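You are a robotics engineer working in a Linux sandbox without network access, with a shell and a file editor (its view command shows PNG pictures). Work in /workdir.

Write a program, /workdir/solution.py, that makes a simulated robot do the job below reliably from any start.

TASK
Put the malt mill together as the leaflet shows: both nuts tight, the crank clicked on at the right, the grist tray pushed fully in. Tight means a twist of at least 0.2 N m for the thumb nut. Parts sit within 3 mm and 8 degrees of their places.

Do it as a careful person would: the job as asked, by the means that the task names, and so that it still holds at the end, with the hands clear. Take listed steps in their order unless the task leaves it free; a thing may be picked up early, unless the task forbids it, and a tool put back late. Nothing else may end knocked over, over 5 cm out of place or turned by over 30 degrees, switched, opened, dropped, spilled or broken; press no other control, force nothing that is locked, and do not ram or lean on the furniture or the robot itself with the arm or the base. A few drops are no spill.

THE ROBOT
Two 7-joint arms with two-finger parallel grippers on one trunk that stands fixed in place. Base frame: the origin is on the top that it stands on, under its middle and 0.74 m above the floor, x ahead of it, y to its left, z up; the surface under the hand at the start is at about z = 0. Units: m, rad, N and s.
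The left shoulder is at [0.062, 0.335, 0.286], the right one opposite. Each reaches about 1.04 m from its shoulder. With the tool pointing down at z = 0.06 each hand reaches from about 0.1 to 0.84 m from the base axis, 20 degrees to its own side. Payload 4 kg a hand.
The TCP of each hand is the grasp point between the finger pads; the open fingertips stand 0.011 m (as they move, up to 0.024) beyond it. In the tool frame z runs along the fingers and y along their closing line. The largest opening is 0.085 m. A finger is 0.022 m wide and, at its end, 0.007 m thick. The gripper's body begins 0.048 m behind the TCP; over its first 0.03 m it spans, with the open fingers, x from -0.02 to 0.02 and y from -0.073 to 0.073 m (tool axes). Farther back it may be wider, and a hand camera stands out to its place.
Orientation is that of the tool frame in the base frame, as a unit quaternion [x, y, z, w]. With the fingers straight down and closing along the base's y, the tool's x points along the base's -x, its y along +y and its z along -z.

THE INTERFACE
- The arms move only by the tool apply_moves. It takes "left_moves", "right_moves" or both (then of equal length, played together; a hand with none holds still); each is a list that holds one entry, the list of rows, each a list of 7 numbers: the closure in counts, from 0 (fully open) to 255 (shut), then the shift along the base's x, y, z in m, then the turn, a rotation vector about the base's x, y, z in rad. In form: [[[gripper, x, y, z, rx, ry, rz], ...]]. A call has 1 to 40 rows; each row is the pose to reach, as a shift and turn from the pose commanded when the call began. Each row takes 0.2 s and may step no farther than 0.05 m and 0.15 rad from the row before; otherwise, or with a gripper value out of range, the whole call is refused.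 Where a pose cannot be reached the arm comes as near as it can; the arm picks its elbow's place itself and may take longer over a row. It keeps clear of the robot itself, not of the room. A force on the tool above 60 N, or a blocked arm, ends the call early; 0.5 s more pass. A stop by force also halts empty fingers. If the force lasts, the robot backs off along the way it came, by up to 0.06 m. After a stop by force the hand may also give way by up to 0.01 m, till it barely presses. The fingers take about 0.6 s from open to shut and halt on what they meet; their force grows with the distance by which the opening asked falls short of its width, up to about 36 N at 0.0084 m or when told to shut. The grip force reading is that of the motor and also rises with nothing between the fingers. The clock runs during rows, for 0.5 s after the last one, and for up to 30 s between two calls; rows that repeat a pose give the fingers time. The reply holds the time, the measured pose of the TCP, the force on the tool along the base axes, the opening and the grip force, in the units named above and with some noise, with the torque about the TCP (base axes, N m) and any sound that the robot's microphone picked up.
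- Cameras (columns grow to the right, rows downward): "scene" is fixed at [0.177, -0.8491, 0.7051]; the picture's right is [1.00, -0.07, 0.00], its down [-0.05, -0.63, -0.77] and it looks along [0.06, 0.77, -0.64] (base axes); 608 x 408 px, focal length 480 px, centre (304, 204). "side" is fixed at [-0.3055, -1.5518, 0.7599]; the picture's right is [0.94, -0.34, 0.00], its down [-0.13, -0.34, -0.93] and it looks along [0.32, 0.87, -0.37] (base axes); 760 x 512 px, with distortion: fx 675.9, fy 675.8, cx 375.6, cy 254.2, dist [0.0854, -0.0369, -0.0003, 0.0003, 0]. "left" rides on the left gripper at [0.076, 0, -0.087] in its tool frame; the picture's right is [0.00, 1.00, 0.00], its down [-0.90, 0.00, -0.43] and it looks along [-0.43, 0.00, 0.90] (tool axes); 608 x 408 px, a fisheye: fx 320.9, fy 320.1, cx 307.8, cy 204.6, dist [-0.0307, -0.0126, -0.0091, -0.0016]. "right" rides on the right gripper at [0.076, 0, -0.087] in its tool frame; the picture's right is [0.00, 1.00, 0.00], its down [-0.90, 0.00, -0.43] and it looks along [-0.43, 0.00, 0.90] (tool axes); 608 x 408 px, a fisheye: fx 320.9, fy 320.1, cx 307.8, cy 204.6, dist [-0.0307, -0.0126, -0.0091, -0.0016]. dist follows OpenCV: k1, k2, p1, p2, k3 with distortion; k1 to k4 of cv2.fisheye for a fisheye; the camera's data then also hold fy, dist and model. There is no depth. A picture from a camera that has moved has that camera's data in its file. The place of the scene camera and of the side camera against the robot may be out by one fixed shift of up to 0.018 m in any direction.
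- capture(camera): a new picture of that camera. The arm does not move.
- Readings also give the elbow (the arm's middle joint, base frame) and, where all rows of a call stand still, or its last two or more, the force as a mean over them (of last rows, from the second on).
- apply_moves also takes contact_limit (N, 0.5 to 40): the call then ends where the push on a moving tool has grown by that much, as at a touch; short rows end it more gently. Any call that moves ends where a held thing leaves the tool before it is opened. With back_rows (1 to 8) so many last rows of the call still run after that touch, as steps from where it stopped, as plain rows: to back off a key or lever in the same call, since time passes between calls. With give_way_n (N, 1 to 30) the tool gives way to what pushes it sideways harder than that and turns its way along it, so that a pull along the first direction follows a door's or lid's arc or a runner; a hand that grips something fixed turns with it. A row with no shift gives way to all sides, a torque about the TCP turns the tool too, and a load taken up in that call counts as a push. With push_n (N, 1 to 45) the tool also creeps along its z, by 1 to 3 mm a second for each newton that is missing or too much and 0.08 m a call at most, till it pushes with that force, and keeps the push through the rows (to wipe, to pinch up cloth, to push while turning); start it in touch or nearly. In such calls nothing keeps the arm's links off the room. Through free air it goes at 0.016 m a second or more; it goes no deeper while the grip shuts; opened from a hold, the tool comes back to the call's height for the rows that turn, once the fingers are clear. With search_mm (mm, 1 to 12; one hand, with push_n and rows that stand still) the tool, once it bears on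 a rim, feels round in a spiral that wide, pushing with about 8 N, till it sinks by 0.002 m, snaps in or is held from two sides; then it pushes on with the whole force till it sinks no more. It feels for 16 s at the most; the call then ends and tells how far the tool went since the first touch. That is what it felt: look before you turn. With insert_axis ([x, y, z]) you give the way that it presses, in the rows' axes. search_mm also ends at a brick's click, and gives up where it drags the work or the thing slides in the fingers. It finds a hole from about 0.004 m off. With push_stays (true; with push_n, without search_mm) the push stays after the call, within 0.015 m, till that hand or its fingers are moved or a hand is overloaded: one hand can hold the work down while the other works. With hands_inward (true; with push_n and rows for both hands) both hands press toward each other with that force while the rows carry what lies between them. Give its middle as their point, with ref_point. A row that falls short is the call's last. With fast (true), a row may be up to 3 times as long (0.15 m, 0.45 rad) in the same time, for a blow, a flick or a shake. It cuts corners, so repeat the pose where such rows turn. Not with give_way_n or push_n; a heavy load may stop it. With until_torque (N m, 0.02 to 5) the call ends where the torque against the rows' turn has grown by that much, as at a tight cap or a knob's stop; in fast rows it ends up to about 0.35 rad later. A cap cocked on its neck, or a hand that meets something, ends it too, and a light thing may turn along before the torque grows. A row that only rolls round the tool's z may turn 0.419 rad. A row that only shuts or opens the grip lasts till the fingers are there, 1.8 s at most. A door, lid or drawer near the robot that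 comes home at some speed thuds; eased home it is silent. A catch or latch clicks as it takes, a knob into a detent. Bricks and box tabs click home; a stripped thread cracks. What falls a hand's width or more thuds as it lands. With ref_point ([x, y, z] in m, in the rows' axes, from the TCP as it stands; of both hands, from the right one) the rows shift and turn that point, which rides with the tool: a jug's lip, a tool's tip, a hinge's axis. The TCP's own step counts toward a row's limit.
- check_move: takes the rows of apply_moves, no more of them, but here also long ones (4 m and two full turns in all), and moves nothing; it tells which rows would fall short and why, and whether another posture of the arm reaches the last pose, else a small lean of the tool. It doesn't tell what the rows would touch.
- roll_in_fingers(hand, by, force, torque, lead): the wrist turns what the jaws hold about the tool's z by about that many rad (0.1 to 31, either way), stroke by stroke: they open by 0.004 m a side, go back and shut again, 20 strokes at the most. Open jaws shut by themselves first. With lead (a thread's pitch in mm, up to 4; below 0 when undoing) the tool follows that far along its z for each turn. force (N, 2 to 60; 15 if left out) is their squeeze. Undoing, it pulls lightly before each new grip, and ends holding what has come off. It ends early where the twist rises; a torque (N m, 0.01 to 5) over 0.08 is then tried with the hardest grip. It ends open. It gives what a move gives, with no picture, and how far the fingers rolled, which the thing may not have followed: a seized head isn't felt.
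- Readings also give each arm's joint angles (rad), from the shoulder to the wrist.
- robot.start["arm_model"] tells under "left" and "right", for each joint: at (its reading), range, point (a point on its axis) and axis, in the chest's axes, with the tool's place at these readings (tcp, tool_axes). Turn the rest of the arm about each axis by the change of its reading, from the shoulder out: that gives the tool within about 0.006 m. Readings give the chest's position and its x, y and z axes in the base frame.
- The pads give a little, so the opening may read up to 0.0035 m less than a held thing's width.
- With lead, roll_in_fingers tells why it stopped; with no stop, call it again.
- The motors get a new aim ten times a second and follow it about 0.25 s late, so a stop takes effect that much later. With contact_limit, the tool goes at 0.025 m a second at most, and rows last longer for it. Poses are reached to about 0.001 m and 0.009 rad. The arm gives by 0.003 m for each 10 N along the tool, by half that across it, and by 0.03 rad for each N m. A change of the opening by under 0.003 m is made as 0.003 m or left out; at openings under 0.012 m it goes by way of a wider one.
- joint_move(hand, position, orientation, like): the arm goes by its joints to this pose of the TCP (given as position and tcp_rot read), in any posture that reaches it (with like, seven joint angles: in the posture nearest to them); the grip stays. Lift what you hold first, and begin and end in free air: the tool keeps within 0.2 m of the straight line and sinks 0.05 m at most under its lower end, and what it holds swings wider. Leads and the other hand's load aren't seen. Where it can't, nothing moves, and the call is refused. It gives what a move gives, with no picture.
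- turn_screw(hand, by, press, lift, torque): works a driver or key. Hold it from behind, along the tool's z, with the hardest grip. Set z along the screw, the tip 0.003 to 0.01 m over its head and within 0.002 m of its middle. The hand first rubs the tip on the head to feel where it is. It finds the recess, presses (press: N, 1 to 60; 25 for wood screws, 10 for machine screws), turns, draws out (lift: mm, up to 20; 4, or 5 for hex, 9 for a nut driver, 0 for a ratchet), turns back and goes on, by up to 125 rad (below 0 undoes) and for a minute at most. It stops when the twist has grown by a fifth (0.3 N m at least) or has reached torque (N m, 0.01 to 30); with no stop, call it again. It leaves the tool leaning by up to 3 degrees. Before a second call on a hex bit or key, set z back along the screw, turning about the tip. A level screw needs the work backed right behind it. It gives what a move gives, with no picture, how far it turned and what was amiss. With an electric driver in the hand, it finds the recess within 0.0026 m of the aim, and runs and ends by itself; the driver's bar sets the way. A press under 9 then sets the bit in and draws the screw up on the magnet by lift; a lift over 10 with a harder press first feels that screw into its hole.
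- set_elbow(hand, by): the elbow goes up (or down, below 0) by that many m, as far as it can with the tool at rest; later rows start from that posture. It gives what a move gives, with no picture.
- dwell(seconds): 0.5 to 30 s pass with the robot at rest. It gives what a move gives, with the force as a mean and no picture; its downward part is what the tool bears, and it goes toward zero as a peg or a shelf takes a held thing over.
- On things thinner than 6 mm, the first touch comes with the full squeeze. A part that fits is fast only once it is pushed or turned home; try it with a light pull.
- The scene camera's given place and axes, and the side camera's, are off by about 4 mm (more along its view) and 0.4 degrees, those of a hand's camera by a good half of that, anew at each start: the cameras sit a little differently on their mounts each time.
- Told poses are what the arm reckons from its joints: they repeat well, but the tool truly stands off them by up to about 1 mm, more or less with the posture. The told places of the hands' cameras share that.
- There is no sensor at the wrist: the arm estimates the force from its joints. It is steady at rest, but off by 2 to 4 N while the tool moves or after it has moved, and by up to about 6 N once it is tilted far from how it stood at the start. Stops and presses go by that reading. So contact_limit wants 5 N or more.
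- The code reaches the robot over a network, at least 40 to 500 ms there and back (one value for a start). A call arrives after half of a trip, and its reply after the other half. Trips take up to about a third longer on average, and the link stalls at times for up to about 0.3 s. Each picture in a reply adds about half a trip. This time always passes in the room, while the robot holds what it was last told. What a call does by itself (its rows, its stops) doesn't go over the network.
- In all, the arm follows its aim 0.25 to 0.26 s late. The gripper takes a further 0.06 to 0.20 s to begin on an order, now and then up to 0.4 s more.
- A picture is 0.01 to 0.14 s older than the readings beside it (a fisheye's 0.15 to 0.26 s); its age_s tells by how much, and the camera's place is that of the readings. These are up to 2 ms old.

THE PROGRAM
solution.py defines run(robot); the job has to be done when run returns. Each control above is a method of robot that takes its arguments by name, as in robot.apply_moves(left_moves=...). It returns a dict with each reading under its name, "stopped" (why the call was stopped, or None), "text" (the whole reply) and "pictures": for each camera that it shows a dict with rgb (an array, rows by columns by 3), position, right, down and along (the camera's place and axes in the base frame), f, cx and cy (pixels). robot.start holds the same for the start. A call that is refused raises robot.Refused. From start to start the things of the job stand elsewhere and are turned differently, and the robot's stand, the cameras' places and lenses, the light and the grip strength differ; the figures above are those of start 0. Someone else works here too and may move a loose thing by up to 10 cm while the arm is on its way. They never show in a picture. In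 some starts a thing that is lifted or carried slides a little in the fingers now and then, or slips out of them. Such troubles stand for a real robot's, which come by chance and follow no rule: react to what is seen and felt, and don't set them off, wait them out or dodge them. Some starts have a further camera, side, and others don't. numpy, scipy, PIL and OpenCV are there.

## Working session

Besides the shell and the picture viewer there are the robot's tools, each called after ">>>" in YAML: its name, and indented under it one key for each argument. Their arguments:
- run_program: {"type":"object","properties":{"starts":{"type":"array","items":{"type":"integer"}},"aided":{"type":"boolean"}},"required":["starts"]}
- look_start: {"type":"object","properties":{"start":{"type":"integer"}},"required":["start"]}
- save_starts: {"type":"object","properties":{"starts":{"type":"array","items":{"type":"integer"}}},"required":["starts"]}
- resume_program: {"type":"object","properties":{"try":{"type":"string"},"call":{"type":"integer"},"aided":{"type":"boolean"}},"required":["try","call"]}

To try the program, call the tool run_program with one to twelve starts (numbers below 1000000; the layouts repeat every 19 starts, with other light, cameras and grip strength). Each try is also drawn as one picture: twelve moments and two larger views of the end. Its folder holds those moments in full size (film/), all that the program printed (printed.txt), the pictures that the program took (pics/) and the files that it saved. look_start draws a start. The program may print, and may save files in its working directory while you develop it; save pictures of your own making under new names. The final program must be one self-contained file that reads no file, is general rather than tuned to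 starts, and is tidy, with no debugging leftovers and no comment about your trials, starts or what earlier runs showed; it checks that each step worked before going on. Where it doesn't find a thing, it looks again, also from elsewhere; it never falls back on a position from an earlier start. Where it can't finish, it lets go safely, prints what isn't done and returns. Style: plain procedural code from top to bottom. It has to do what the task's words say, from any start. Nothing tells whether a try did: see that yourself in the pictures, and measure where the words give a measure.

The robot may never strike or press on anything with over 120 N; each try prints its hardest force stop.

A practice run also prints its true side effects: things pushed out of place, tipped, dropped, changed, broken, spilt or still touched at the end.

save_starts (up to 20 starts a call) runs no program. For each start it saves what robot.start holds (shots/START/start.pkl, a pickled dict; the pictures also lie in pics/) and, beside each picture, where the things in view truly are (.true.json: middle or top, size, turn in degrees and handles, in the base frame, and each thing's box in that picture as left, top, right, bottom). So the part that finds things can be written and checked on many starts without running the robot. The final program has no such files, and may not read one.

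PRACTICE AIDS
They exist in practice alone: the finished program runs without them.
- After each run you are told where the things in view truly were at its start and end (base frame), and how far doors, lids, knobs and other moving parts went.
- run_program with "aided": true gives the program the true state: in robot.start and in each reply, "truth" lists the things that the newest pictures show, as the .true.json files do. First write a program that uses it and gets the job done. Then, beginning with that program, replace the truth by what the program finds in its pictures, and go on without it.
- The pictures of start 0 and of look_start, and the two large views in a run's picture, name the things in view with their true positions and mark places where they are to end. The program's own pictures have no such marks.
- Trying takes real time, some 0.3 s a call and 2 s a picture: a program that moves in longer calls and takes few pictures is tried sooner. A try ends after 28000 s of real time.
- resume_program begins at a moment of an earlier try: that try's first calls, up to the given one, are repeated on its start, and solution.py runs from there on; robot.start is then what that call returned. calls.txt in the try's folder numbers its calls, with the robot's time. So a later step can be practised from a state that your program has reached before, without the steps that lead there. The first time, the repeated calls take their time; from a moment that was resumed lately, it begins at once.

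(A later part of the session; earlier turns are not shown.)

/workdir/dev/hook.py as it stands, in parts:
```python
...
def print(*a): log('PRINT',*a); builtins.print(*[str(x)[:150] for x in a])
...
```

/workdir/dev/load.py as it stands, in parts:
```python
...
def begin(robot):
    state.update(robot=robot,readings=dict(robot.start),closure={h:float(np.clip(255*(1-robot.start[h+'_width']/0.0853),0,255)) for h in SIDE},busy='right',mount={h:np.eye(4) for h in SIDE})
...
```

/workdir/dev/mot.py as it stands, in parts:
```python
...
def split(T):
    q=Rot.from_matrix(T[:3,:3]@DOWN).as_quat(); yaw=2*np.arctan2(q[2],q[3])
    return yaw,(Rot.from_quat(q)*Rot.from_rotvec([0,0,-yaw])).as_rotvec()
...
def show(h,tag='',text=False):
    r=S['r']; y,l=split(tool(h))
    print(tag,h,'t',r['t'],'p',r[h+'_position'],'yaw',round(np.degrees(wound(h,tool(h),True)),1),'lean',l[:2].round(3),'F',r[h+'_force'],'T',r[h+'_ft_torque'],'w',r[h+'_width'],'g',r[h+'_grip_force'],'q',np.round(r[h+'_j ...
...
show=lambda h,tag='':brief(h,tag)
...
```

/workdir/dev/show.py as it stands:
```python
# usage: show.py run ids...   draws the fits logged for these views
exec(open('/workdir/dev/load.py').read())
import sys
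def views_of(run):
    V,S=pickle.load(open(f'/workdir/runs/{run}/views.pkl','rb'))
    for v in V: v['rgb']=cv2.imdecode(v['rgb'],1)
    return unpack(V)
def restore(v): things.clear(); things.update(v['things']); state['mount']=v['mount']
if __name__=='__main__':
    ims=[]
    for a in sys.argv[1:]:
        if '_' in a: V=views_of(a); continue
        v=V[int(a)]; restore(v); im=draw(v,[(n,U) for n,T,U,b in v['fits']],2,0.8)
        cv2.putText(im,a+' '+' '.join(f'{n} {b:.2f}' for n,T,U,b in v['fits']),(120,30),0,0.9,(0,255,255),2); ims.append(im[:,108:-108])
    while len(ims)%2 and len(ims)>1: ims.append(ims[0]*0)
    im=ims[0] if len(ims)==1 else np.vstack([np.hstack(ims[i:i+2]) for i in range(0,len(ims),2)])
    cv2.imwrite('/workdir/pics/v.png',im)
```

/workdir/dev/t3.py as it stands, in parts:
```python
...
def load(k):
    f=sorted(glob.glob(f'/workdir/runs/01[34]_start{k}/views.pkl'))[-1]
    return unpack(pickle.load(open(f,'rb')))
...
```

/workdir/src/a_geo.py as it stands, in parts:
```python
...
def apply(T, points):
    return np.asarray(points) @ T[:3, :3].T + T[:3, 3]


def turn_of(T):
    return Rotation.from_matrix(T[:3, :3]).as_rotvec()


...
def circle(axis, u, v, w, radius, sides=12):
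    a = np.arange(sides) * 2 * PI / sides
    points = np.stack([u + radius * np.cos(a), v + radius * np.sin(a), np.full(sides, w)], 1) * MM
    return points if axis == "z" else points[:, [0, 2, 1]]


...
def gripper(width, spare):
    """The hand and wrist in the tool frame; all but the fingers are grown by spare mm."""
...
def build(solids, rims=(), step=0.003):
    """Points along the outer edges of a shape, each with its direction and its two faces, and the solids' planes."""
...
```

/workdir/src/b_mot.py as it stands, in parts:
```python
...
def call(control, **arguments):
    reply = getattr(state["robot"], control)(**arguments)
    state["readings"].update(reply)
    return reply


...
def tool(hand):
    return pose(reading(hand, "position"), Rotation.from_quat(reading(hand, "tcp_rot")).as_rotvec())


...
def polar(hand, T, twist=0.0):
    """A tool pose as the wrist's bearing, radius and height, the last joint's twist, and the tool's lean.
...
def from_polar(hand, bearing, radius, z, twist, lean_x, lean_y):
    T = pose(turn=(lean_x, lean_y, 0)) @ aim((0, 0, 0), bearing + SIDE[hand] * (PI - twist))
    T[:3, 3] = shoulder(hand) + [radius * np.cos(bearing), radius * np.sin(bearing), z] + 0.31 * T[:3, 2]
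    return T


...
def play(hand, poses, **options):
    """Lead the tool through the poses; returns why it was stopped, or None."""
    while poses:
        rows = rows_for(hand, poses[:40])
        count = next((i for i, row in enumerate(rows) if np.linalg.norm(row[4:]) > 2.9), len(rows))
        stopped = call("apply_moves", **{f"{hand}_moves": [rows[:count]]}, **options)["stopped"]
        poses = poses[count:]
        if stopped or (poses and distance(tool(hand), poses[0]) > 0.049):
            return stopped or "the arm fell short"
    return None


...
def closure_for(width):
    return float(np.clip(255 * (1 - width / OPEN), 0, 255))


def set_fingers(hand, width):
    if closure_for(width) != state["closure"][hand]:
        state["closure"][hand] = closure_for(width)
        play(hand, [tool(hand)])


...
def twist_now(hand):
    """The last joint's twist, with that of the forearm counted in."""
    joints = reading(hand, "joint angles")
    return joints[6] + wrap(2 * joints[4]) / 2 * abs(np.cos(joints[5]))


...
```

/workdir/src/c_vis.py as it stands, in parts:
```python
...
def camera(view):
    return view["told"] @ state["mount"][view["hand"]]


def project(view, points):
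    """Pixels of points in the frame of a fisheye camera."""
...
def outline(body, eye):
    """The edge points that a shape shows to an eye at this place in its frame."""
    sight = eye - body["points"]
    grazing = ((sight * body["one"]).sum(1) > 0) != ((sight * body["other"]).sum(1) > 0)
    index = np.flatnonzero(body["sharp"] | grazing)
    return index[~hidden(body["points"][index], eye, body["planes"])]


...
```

```bash
cd /workdir && grep -h 'roll_in' runs/016_start4/log.txt | sed -n '8,14p' | sed 's/.*rolled/rolled/' ; for k in 1 4; do echo == $k; awk '/bring/{f=1} /release/{f=0} f' runs/016_start$k/log.txt | grep -v 'frame\|bring' | sed 's/ q\[.*\]//; s/apply_moves//' | cut -c1-110 | head -28; done
```

```text
rolled': 4.398, 'strokes': 2} 
rolled': 4.398, 'strokes': 5} 
rolled': 4.398, 'strokes': 2} 
rolled': 4.398, 'strokes': 2} 
rolled': 4.398, 'strokes': 2} 
rolled': 4.398, 'strokes': 2} 
rolled': 4.398, 'strokes': 3} 
== 1
    fit roller v[13] b0.47 d(1.0,-0.9,-0.7) r(0.7,0.1,-0.6) at(398.5,69.7,132.3)
     t116.2 l p(397.1,71.2,106.4) F[-0.9, 2.1, 3.3] w34.0 {} 
    fit plate v[16] b0.57 d(-1.0,-0.7,0.9) r(0.3,-0.1,0.4) at(417.0,71.6,112.1)
    fit plate v[17] b0.54 d(0.0,-0.1,0.5) r(-0.0,0.2,-0.0) at(419.4,69.8,113.2)
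     t147.6 l p(419.8,70.3,132.6) F[-0.7, 1.8, 3.2] w40.0 {} 
    fit cap 1 v[20] b0.64 d(-0.4,0.5,0.3) r(-0.3,-0.2,-0.4) at(399.0,110.1,139.6)
     t177.2 l p(397.4,107.5,119.6) F[-0.2, 0.1, 0.3] w61.9 {} touch
    fit cap 2 v[23] b0.68 d(-0.4,-1.1,0.6) r(0.6,-1.7,0.4) at(398.9,30.7,138.5)
     t208.4 l p(397.3,30.6,119.5) F[-1.8, 2.2, 4.3] w61.9 {} 
    fit nut 1 v[26] b0.47 d(-1.6,-0.5,0.5) r(0.2,-2.4,-0.0) at(378.3,110.7,139.1)
     t236.5 l p(377.2,111.3,140.8) F[2.3, 2.2, -0.2] w25.6 {} touch
    fit nut 2 v[31] b0.51 d(-0.9,-0.2,0.5) r(0.1,-2.7,-0.0) at(378.1,30.5,139.3)
     t469.5 l p(381.0,32.9,143.6) F[0.5, 2.9, 5.4] w24.8 {} 
    fit hopper v[36] b0.66 d(-1.3,-1.5,0.0) r(-0.0,-0.3,0.0) at(420.7,72.3,137.7)
    fit hopper v[37] b0.67 d(0.1,0.1,0.3) r(-0.1,0.0,0.1) at(418.4,70.3,137.8)
     t684.4 l p(462.6,68.7,200.4) F[0.3, 0.5, 3.3] w2.9 {} 
    fit guard v[40] b0.48 d(0.2,-0.7,0.3) r(0.1,0.2,-0.0) at(418.1,69.4,207.2)
     t738.3 r p(413.3,69.3,209.5) F[-0.1, -0.5, 2.7] w16.0 {} touch
    fit crank v[43] b0.43 d(-0.6,0.3,0.9) r(-0.5,0.7,0.3) at(396.8,-16.8,91.1)
    fit crank v[44] b0.44 d(-0.1,-0.5,0.1) r(0.1,0.4,0.3) at(396.5,-19.2,91.2)
     t776.0 r p(463.6,-29.8,97.0) F[0.4, -6.3, 2.1] w21.6 {} 
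     t777.7 r p(463.9,-28.5,96.1) F[-1.1, -4.4, 1.7] w21.6 {} touch
     t779.7 r p(464.1,-26.3,95.7) F[-2.1, -4.2, 1.8] w21.6 {'heard': 'snap'} touch
    fit tray v[48] b0.41 d(-2.7,-0.8,-0.5) r(0.2,-1.3,0.1) at(301.2,69.0,10.4)
    fit tray v[49] b0.43 d(-0.5,-0.3,0.6) r(-0.2,0.3,0.1) at(299.5,70.4,9.4)
     t833.0 r p(309.9,71.3,50.1) F[-0.7, -0.4, 1.0] w7.9 {} 
     t834.5 r p(310.3,71.8,43.2) F[-1.1, -0.9, 4.1] w7.9 {} 
== 4
    fit roller v[13] b0.49 d(0.1,-0.1,0.2) r(0.0,-0.7,0.3) at(396.7,69.0,131.6)
     t125.7 l p(397.2,69.6,105.9) F[-1.9, -0.5, -2.8] w33.8 {} touch
    fit plate v[16] b0.71 d(-0.6,-0.5,0.8) r(0.2,0.4,-0.1) at(419.0,69.2,112.4)
     t154.4 l p(417.3,70.0,132.9) F[-5.1, 0.3, 7.1] w39.9 {} 
    fit cap 1 v[19] b0.71 d(-1.2,-0.4,1.2) r(0.3,-1.3,0.0) at(396.8,107.6,139.1)
     t189.1 l p(397.2,113.1,121.2) F[-2.7, 1.0, 3.9] w61.9 {} touch
    fit cap 2 v[22] b0.68 d(-0.0,0.2,0.6) r(0.0,-0.9,-0.2) at(396.6,29.6,139.8)
     t220.9 l p(397.1,29.4,119.0) F[-2.3, -0.9, 3.0] w61.9 {} touch
    fit nut 1 v[25] b0.37 d(0.3,0.0,0.5) r(-0.0,-0.3,0.0) at(375.6,109.0,139.7)
     t299.4 l p(385.4,115.2,142.6) F[-3.2, 0.5, 1.0] w24.7 {} touch
    fit nut 2 v[30] b0.58 d(-0.2,0.6,-0.0) r(-0.7,-0.9,0.1) at(375.7,29.1,139.6)
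     t673.3 r p(374.1,30.5,143.2) F[-0.9, -0.4, 1.7] w25.1 {} touch
    fit hopper v[35] b0.65 d(-1.3,-0.8,0.5) r(0.0,-0.3,-0.0) at(418.8,70.9,137.0)
     t882.5 r p(463.3,69.1,200.4) F[0.4, 1.1, 6.6] w2.7 {} 
    fit guard v[38] b0.43 d(0.6,0.0,-0.4) r(-0.2,0.0,-0.2) at(418.4,69.4,207.7)
     t921.7 l p(425.5,69.5,207.0) F[-1.1, 0.1, 8.1] w16.0 {} 
    fit crank v[41] b0.37 d(-0.3,-0.5,0.3) r(-0.2,0.8,0.5) at(397.2,-18.0,91.6)
     t950.8 l p(456.8,-45.7,110.6) F[0.5, -3.3, -1.2] w22.0 {} touch
PRINT crank: it does not go onto the shaft
  recover t950.8 crank
  set_down t952.4 left
     t958.9 l p(360.3,-105.9,105.9) F[-2.1, -0.9, 0.2] w21.7 {} 
```

```bash
cd /workdir && grep -n -B1 -A2 '456.6' runs/016_start4/calls.txt; cat > solution.py <<'EOF'
exec(open('/workdir/dev/load.py').read())
def run(robot):
    begin(robot); h='left'; state['load']=None
    def st(tag):
        r=call('dwell',seconds=0.6); tr=robot.capture(camera='scene').get('truth',[])
        print(tag,'Tz',r[h+'_ft_torque'][2],'w',r[h+'_width'],'g',r[h+'_grip_force'],'yaw',round(np.degrees(turn_of(tool(h)@inv(T0))[2]),1),[(t['yaw'],t['centre'][2]) for t in tr if 'nut' in t['name'] and t['centre'][2]>0.1])
    T0=tool(h); T0=from_polar(h,*polar(h,T0)[:3],-1.8,0,0)
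    play(h,arc(h,tool(h),T0,twist_now(h))+[T0]); st('start')
    set_fingers(h,0); st('shut')
    def turn(by,step,**o):
        n=int(round(abs(by)/step)); r=call('apply_moves',left_moves=[[[state['closure'][h],0,0,0,0,0,-by*(i+1)/n] for i in range(n)]],**o); return (r['stopped'] or '')[:80],r.get('heard')
    print(turn(1.2,0.3)); st('free')
    print(turn(0.9,0.1,until_torque=0.1)); st('free')
    for i in range(12): turn(0.1,0.1); st('step')
    set_fingers(h,0.035); st('open')
    turn(-1.0,0.25); set_fingers(h,0); st('shut')
    for tq in (0.2,0.25,0.3):
        print(turn(0.5,0.05,until_torque=tq)); st(f'until {tq}'); set_fingers(h,0.035); st('open'); turn(-0.4,0.2); set_fingers(h,0)
EOF
```

```text
355-355 445.6 s apply_moves
356:356 456.6 s roll_in_fingers
357-357 461.7 s apply_moves
358-358 465.1 s apply_moves
--
455-455 635.3 s check_move
456:456 635.6 s check_move
457-457 635.8 s check_move
458-458 636.0 s check_move
```

>>> resume_program:
  try: "016_start4"
  call: 356
  aided: true

```text
start 4: the program ran to its end; ended at 531 s after 80 calls; force stops 0; side effects: mill nut0 is still touched; picture: runs/017_start4/film.png
truly, at the start (base frame, m): fluted roller middle [0.446, -0.191, 0.023], turned 180.0 degrees; crush plate middle [0.265, -0.06, 0.032], turned -90.0 degrees; bearing cap middle [0.558, 0.366, 0.006], turned -8.0 degrees; bearing cap middle [0.36, -0.038, 0.006], turned 75.0 degrees; hopper middle [0.309, 0.163, 0.042], turned -170.0 degrees; finger guard middle [0.186, 0.432, 0.014], turned -76.0 degrees; grist tray middle [0.119, -0.121, 0.02], turned -175.0 degrees; thumb nut middle [0.215, 0.259, 0.007], turned -90.0 degrees; thumb nut middle [0.157, 0.159, 0.007], turned -87.0 degrees; crank middle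 [0.34, -0.164, 0.011], turned -22.0 degrees; leaflet middle [0.628, -0.009, 0.133], turned -88.0 degrees; drilled pipe middle [0.392, -0.394, 0.017], turned -90.0 degrees
truly, at the end (base frame, m): fluted roller middle [0.397, 0.059, 0.092], turned -180.0 degrees; crush plate middle [0.418, 0.07, 0.096], turned -90.0 degrees; bearing cap middle [0.397, 0.029, 0.104], turned -90.0 degrees; bearing cap middle [0.397, 0.11, 0.104], turned -90.0 degrees; hopper middle [0.309, 0.163, 0.042], turned -170.0 degrees; finger guard middle [0.186, 0.432, 0.014], turned -76.0 degrees; grist tray middle [0.119, -0.121, 0.02], turned -175.0 degrees; thumb nut middle [0.376, 0.11, 0.117], turned -114.0 degrees; thumb nut middle [0.157, 0.159, 0.007], turned -87.0 degrees; crank middle [0.34, -0.164, 0.011], turned -22.0 degrees; leaflet middle [0.628, -0.009, 0.133], turned -88.0 degrees; stop end middle [0.27, -0.495, 0.019], turned -90.0 degrees; stop end middle [0.27, -0.445, 0.019], turned -90.0 degrees; drilled pipe middle [0.392, -0.494, 0.017], turned -90.0 degrees; four-way tee middle [0.431, -0.67, 0.022], turned -90.0 degrees; stop end middle [0.27, -0.395, 0.019], turned -90.0 degrees
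start Tz 0.04 w 0.0384 g 0.1 yaw 0.1 [(53.0, 0.118)]
shut Tz 0.05 w 0.0258 g 28.2 yaw 0.1 [(53.0, 0.118)]
('', None)
free Tz 0.08 w 0.0258 g 27.5 yaw -68.8 [(-15.0, 0.118)]
('', None)
free Tz -0.02 w 0.0258 g 27.7 yaw -120.0 [(-66.0, 0.117)]
step Tz -0.01 w 0.0258 g 27.7 yaw -125.9 [(-72.0, 0.117)]
step Tz 0.0 w 0.0258 g 27.8 yaw -131.6 [(-78.0, 0.117)]
step Tz -0.04 w 0.0258 g 26.7 yaw -137.2 [(-83.0, 0.117)]
step Tz 0.07 w 0.0258 g 28.0 yaw -143.2 [(-89.0, 0.117)]
step Tz 0.11 w 0.0255 g 28.4 yaw -148.7 [(-95.0, 0.117)]
step Tz 0.07 w 0.0255 g 27.7 yaw -154.7 [(-97.0, 0.117)]
step Tz 0.07 w 0.0251 g 27.5 yaw -160.4 [(-97.0, 0.117)]
step Tz 0.1 w 0.0251 g 27.8 yaw -166.1 [(-100.0, 0.117)]
step Tz 0.18 w 0.0247 g 28.1 yaw -171.7 [(-104.0, 0.117)]
step Tz 0.18 w 0.0251 g 27.5 yaw -177.4 [(-108.0, 0.117)]
step Tz 0.19 w 0.0251 g 27.7 yaw 177.2 [(-112.0, 0.117)]
step Tz 0.28 w 0.0255 g 28.0 yaw 171.3 [(-113.0, 0.117)]
open Tz 0.05 w 0.035 g 0.1 yaw 170.7 [(-113.0, 0.117)]
shut Tz 0.02 w 0.0255 g 28.0 yaw -131.8 [(-113.0, 0.117)]
('stopped in row 2 (left hand): the torque grew by the amount asked; the commanded', None)
until 0.2 Tz -0.02 w 0.0255 g 27.6 yaw -132.7 [(-113.0, 0.117)]
open Tz -0.08 w 0.035 g 0.0 yaw -132.7 [(-113.0, 0.117)]
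('stopped in row 5 (left hand): the torque grew by the amount asked; the commanded', None)
until 0.25 Tz -0.11 w 0.0247 g 28.4 yaw -120.0 [(-113.0, 0.117)]
open Tz 0.05 w 0.0353 g 0.0 yaw -119.8 [(-113.0, 0.117)]
('', None)
until 0.3 Tz 0.18 w 0.0251 g 27.6 yaw -124.9 [(-114.0, 0.117)]
open Tz -0.05 w 0.0357 g 0.0 yaw -125.5 [(-114.0, 0.117)]
```

```bash
cd /workdir; cat runs/017_start4/printed.txt | cut -c1-130
```

```text
start Tz 0.04 w 0.0384 g 0.1 yaw 0.1 [(53.0, 0.118)]
shut Tz 0.05 w 0.0258 g 28.2 yaw 0.1 [(53.0, 0.118)]
('', None)
free Tz 0.08 w 0.0258 g 27.5 yaw -68.8 [(-15.0, 0.118)]
('', None)
free Tz -0.02 w 0.0258 g 27.7 yaw -120.0 [(-66.0, 0.117)]
step Tz -0.01 w 0.0258 g 27.7 yaw -125.9 [(-72.0, 0.117)]
step Tz 0.0 w 0.0258 g 27.8 yaw -131.6 [(-78.0, 0.117)]
step Tz -0.04 w 0.0258 g 26.7 yaw -137.2 [(-83.0, 0.117)]
step Tz 0.07 w 0.0258 g 28.0 yaw -143.2 [(-89.0, 0.117)]
step Tz 0.11 w 0.0255 g 28.4 yaw -148.7 [(-95.0, 0.117)]
step Tz 0.07 w 0.0255 g 27.7 yaw -154.7 [(-97.0, 0.117)]
step Tz 0.07 w 0.0251 g 27.5 yaw -160.4 [(-97.0, 0.117)]
step Tz 0.1 w 0.0251 g 27.8 yaw -166.1 [(-100.0, 0.117)]
step Tz 0.18 w 0.0247 g 28.1 yaw -171.7 [(-104.0, 0.117)]
step Tz 0.18 w 0.0251 g 27.5 yaw -177.4 [(-108.0, 0.117)]
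step Tz 0.19 w 0.0251 g 27.7 yaw 177.2 [(-112.0, 0.117)]
step Tz 0.28 w 0.0255 g 28.0 yaw 171.3 [(-113.0, 0.117)]
open Tz 0.05 w 0.035 g 0.1 yaw 170.7 [(-113.0, 0.117)]
shut Tz 0.02 w 0.0255 g 28.0 yaw -131.8 [(-113.0, 0.117)]
('stopped in row 2 (left hand): the torque grew by the amount asked; the commanded', None)
until 0.2 Tz -0.02 w 0.0255 g 27.6 yaw -132.7 [(-113.0, 0.117)]
open Tz -0.08 w 0.035 g 0.0 yaw -132.7 [(-113.0, 0.117)]
('stopped in row 5 (left hand): the torque grew by the amount asked; the commanded', None)
until 0.25 Tz -0.11 w 0.0247 g 28.4 yaw -120.0 [(-113.0, 0.117)]
open Tz 0.05 w 0.0353 g 0.0 yaw -119.8 [(-113.0, 0.117)]
('', None)
until 0.3 Tz 0.18 w 0.0251 g 27.6 yaw -124.9 [(-114.0, 0.117)]
open Tz -0.05 w 0.0357 g 0.0 yaw -125.5 [(-114.0, 0.117)]
```

```bash
cd /workdir && cat > solution.py <<'EOF'
exec(open('/workdir/dev/load.py').read())
def run(robot):
    begin(robot); h='left'; state['load']=None
    def st(tag,r={}):
        tr=robot.capture(camera='scene').get('truth',[])
        print(tag,state['readings']['t'],r.get('fingers rolled'),r.get('strokes'),r.get('stopped'),r.get('heard'),[(t['yaw'],t['centre'][2]) for t in tr if 'nut' in t['name'] and t['centre'][2]>0.1])
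    T0=tool(h); T0=from_polar(h,*polar(h,T0)[:3],-1.8,0,0)
    def back(): state['closure'][h]=closure_for(0.038); play(h,arc(h,tool(h),T0,twist_now(h))+[T0])
    back(); st('start')
    st('a',call('roll_in_fingers',hand=h,by=2.2,force=15,lead=1.0)); back()
    for by,tq in ((1.5,0.3),(1.0,0.3),(1.0,0.3),(1.0,0.4),(1.0,0.5),(2.5,1.0),(2.5,1.0)):
        st(f'{by} {tq}',call('roll_in_fingers',hand=h,by=by,force=60,torque=tq,lead=1.0)); back()
    set_fingers(h,0)
    call('apply_moves',left_moves=[[[255,0,0,0,0,0,-0.1*(i+1)] for i in range(8)]])
    print([call('dwell',seconds=0.5)[h+'_ft_torque'][2] for i in range(8)],call('dwell',seconds=4)['text'][:600]); set_fingers(h,0.035)
    print([call('dwell',seconds=0.5)[h+'_ft_torque'][2] for i in range(8)]); st('end')
EOF
grep -n '435.9' runs/016_start10/calls.txt
```

```text
165:165 435.9 s roll_in_fingers
```

>>> resume_program:
  try: "016_start4"
  call: 356
  aided: true

```text
start 4: the program ran to its end; ended at 608 s after 48 calls; force stops 0; side effects: none; picture: runs/018_start4/film.png
truly, at the start (base frame, m): fluted roller middle [0.446, -0.191, 0.023], turned 180.0 degrees; crush plate middle [0.265, -0.06, 0.032], turned -90.0 degrees; bearing cap middle [0.558, 0.366, 0.006], turned -8.0 degrees; bearing cap middle [0.36, -0.038, 0.006], turned 75.0 degrees; hopper middle [0.309, 0.163, 0.042], turned -170.0 degrees; finger guard middle [0.186, 0.432, 0.014], turned -76.0 degrees; grist tray middle [0.119, -0.121, 0.02], turned -175.0 degrees; thumb nut middle [0.215, 0.259, 0.007], turned -90.0 degrees; thumb nut middle [0.157, 0.159, 0.007], turned -87.0 degrees; crank middle [0.34, -0.164, 0.011], turned -22.0 degrees; leaflet middle [0.628, -0.009, 0.133], turned -88.0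 degrees; drilled pipe middle [0.392, -0.394, 0.017], turned -90.0 degrees
truly, at the end (base frame, m): fluted roller middle [0.397, 0.059, 0.092], turned -180.0 degrees; crush plate middle [0.418, 0.07, 0.096], turned -90.0 degrees; bearing cap middle [0.397, 0.029, 0.104], turned -90.0 degrees; bearing cap middle [0.397, 0.11, 0.104], turned -90.0 degrees; hopper middle [0.309, 0.163, 0.042], turned -170.0 degrees; finger guard middle [0.186, 0.432, 0.014], turned -76.0 degrees; grist tray middle [0.119, -0.121, 0.02], turned -175.0 degrees; thumb nut middle [0.376, 0.11, 0.117], turned -117.0 degrees; thumb nut middle [0.157, 0.159, 0.007], turned -87.0 degrees; crank middle [0.34, -0.164, 0.011], turned -22.0 degrees; leaflet middle [0.628, -0.009, 0.133], turned -88.0 degrees; stop end middle [0.27, -0.495, 0.019], turned -90.0 degrees; stop end middle [0.27, -0.445, 0.019], turned -90.0 degrees; drilled pipe middle [0.392, -0.494, 0.017], turned -90.0 degrees; four-way tee middle [0.431, -0.67, 0.022], turned -90.0 degrees; stop end middle [0.27, -0.395, 0.019], turned -90.0 degrees
start 464.5 None None None None [(53.0, 0.118)]
a 472.9 2.199 2 None None [(-73.0, 0.117)]
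1.5 0.3 494.6 1.065 2 the twist at the wrist rose to the torque asked for None [(-111.0, 0.117)]
1.0 0.3 509.5 0.017 2 the twist at the wrist rose to the torque asked for None [(-113.0, 0.117)]
1.0 0.3 523.1 0.017 2 the twist at the wrist rose to the torque asked for None [(-113.0, 0.117)]
1.0 0.4 540.9 0.995 2 None None [(-114.0, 0.117)]
1.0 0.5 550.4 0.995 1 None None [(-115.0, 0.117)]
2.5 1.0 561.9 2.496 2 None None [(-116.0, 0.117)]
2.5 1.0 575.7 2.496 2 None None [(-117.0, 0.117)]
[0.19, 0.16, 0.14, 0.11, 0.11, 0.1, 0.12, 0.04] t: 597.5
left_position: [0.3757, 0.1094, 0.1367]
left_tcp_rot: [0.982, 0.188, -0.001, -0.003]
left_force: [-4.8, 1.1, 1.2]
left_mean force: [-4.67, 1.09, 1.21]
left_ft_torque: [0.23, -0.18, 0.05]
left_width: 0.0255
left_grip_force: 27.5
left_joint angles: [0.649, 0.408, 0.054, 1.962, -0.026, 0.777, -0.96]
left_elbow: [0.1969, 0.233, 0.6721]
right_position: [0.2538, -0.6038, 0.3757]
right_tcp_rot: [0.975, -0.222, -0.002, 0.0]
right_force: [0.7, 0.7, 1.0]
right_mean force: [0.75, 0.58, 0.98]
right_ft_torque: [-0.04, 0.15, 0.05]
right_width: 0.0851
right_grip_force: 0.0
right_joint angles: [-0.81
[0.0, 0.0, -0.01, -0.01, -0.01, -0.01, 0.0, -0.01]
end 607.5 None None None None [(-117.0, 0.117)]
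```

```bash
cd /workdir; head -9 runs/018_start4/printed.txt | cut -c1-130
```

```text
start 464.5 None None None None [(53.0, 0.118)]
a 472.9 2.199 2 None None [(-73.0, 0.117)]
1.5 0.3 494.6 1.065 2 the twist at the wrist rose to the torque asked for None [(-111.0, 0.117)]
1.0 0.3 509.5 0.017 2 the twist at the wrist rose to the torque asked for None [(-113.0, 0.117)]
1.0 0.3 523.1 0.017 2 the twist at the wrist rose to the torque asked for None [(-113.0, 0.117)]
1.0 0.4 540.9 0.995 2 None None [(-114.0, 0.117)]
1.0 0.5 550.4 0.995 1 None None [(-115.0, 0.117)]
2.5 1.0 561.9 2.496 2 None None [(-116.0, 0.117)]
2.5 1.0 575.7 2.496 2 None None [(-117.0, 0.117)]
```

```bash
cd /workdir && cat > dev/t10.py <<'EOF'
exec(open('/workdir/dev/show.py').read().split("if __name__")[0])
V=views_of('016_start10'); ims=[]
for i in (43,48,19,15):
    v=V[i]; restore(v); im=cv2.resize(v['rgb'][:,:,::-1],None,fx=2,fy=2,interpolation=cv2.INTER_CUBIC); im=(255*(im/255.)**0.55).astype(np.uint8)
    b=build(gripper(v['width']*MM,1)[:5],step=0.001); eye=camera(v); idx=outline(b,(inv(v['tool'])@eye)[:3,3])
    for u,w in (project(v,apply(inv(eye)@v['tool'],b['points'][idx]))+0.5)*2-0.5:
        if u<616: cv2.circle(im,(int(u),int(w)),1,(0,255,0),-1)
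    ims.append(im[::-1,::-1][:480,108:-108])
cv2.imwrite('/workdir/pics/v.png',np.vstack([np.hstack(ims[:2]),np.hstack(ims[2:])]))
EOF
python3 dev/t10.py
```

```text
(no output)
```

View /workdir/pics/v.png

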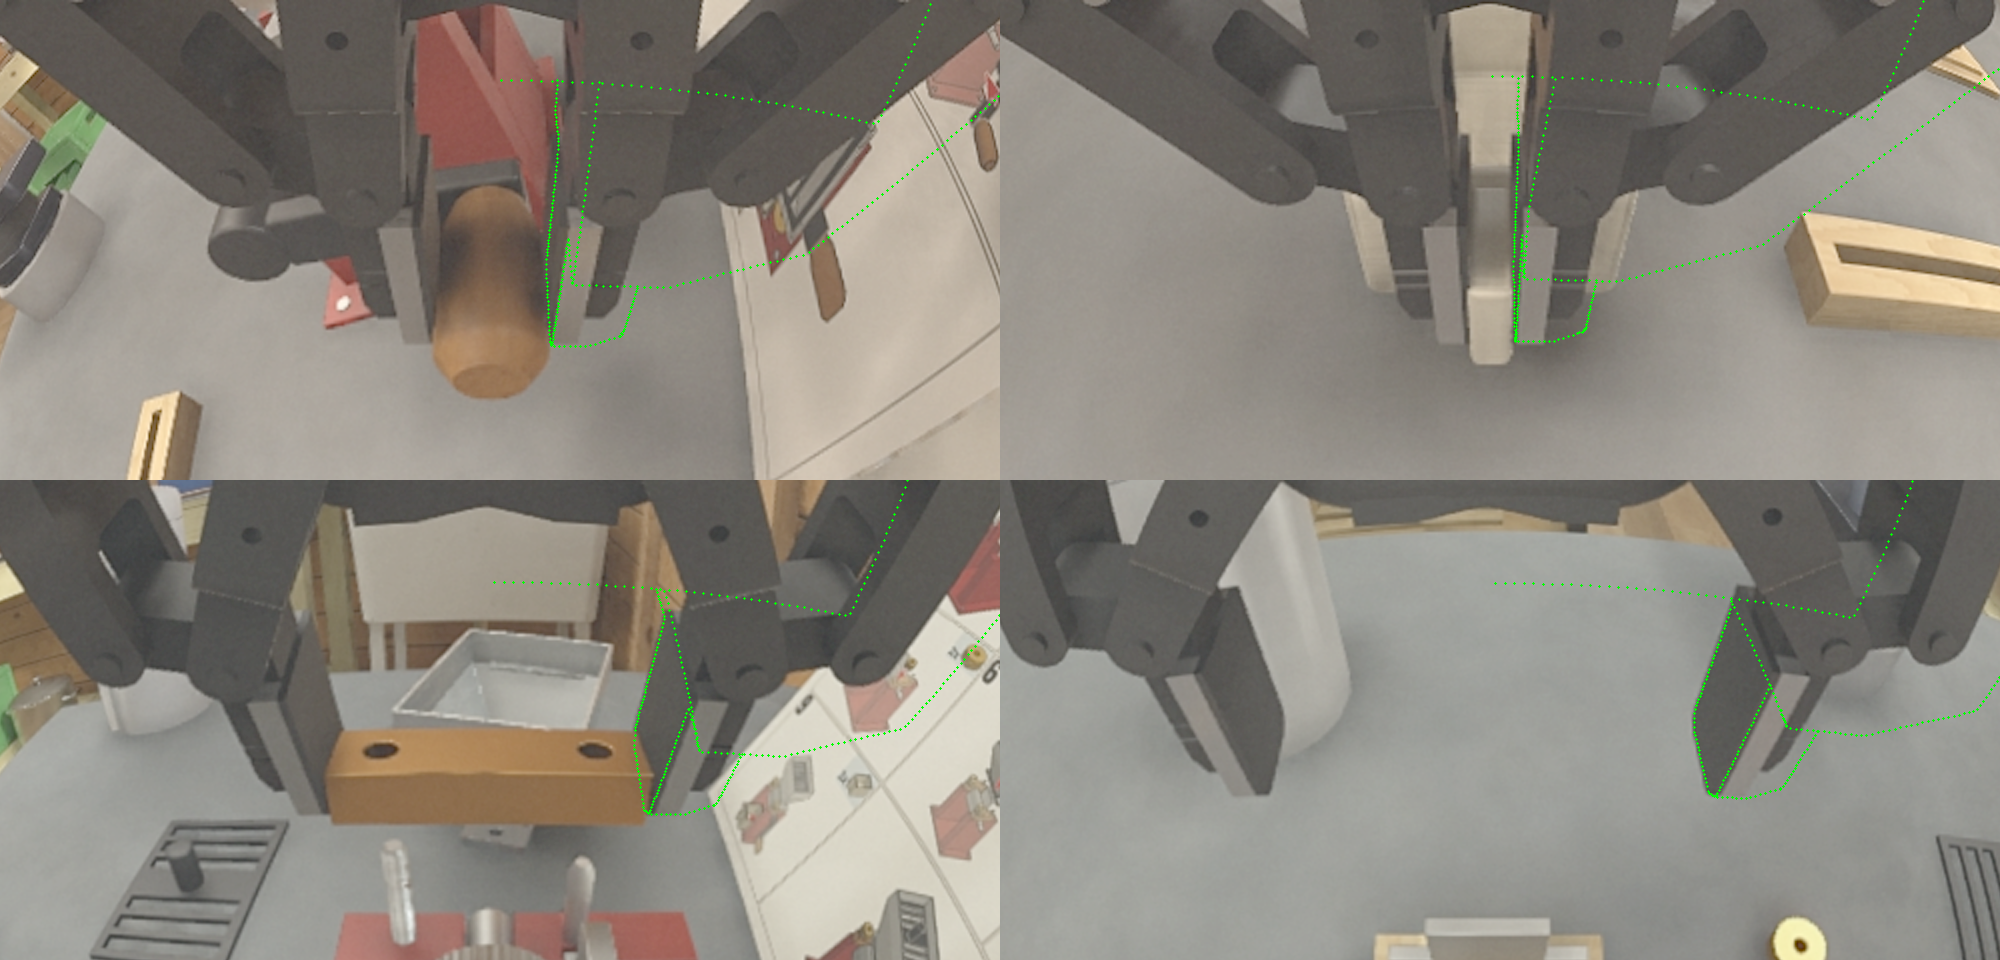

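```bash
cd /workdir && sed -i "s/gripper(v\['width'\]\*MM,1)/gripper(v['width']*MM,-10)/" dev/t10.py && python3 dev/t10.py
```

```text
(no output)
```

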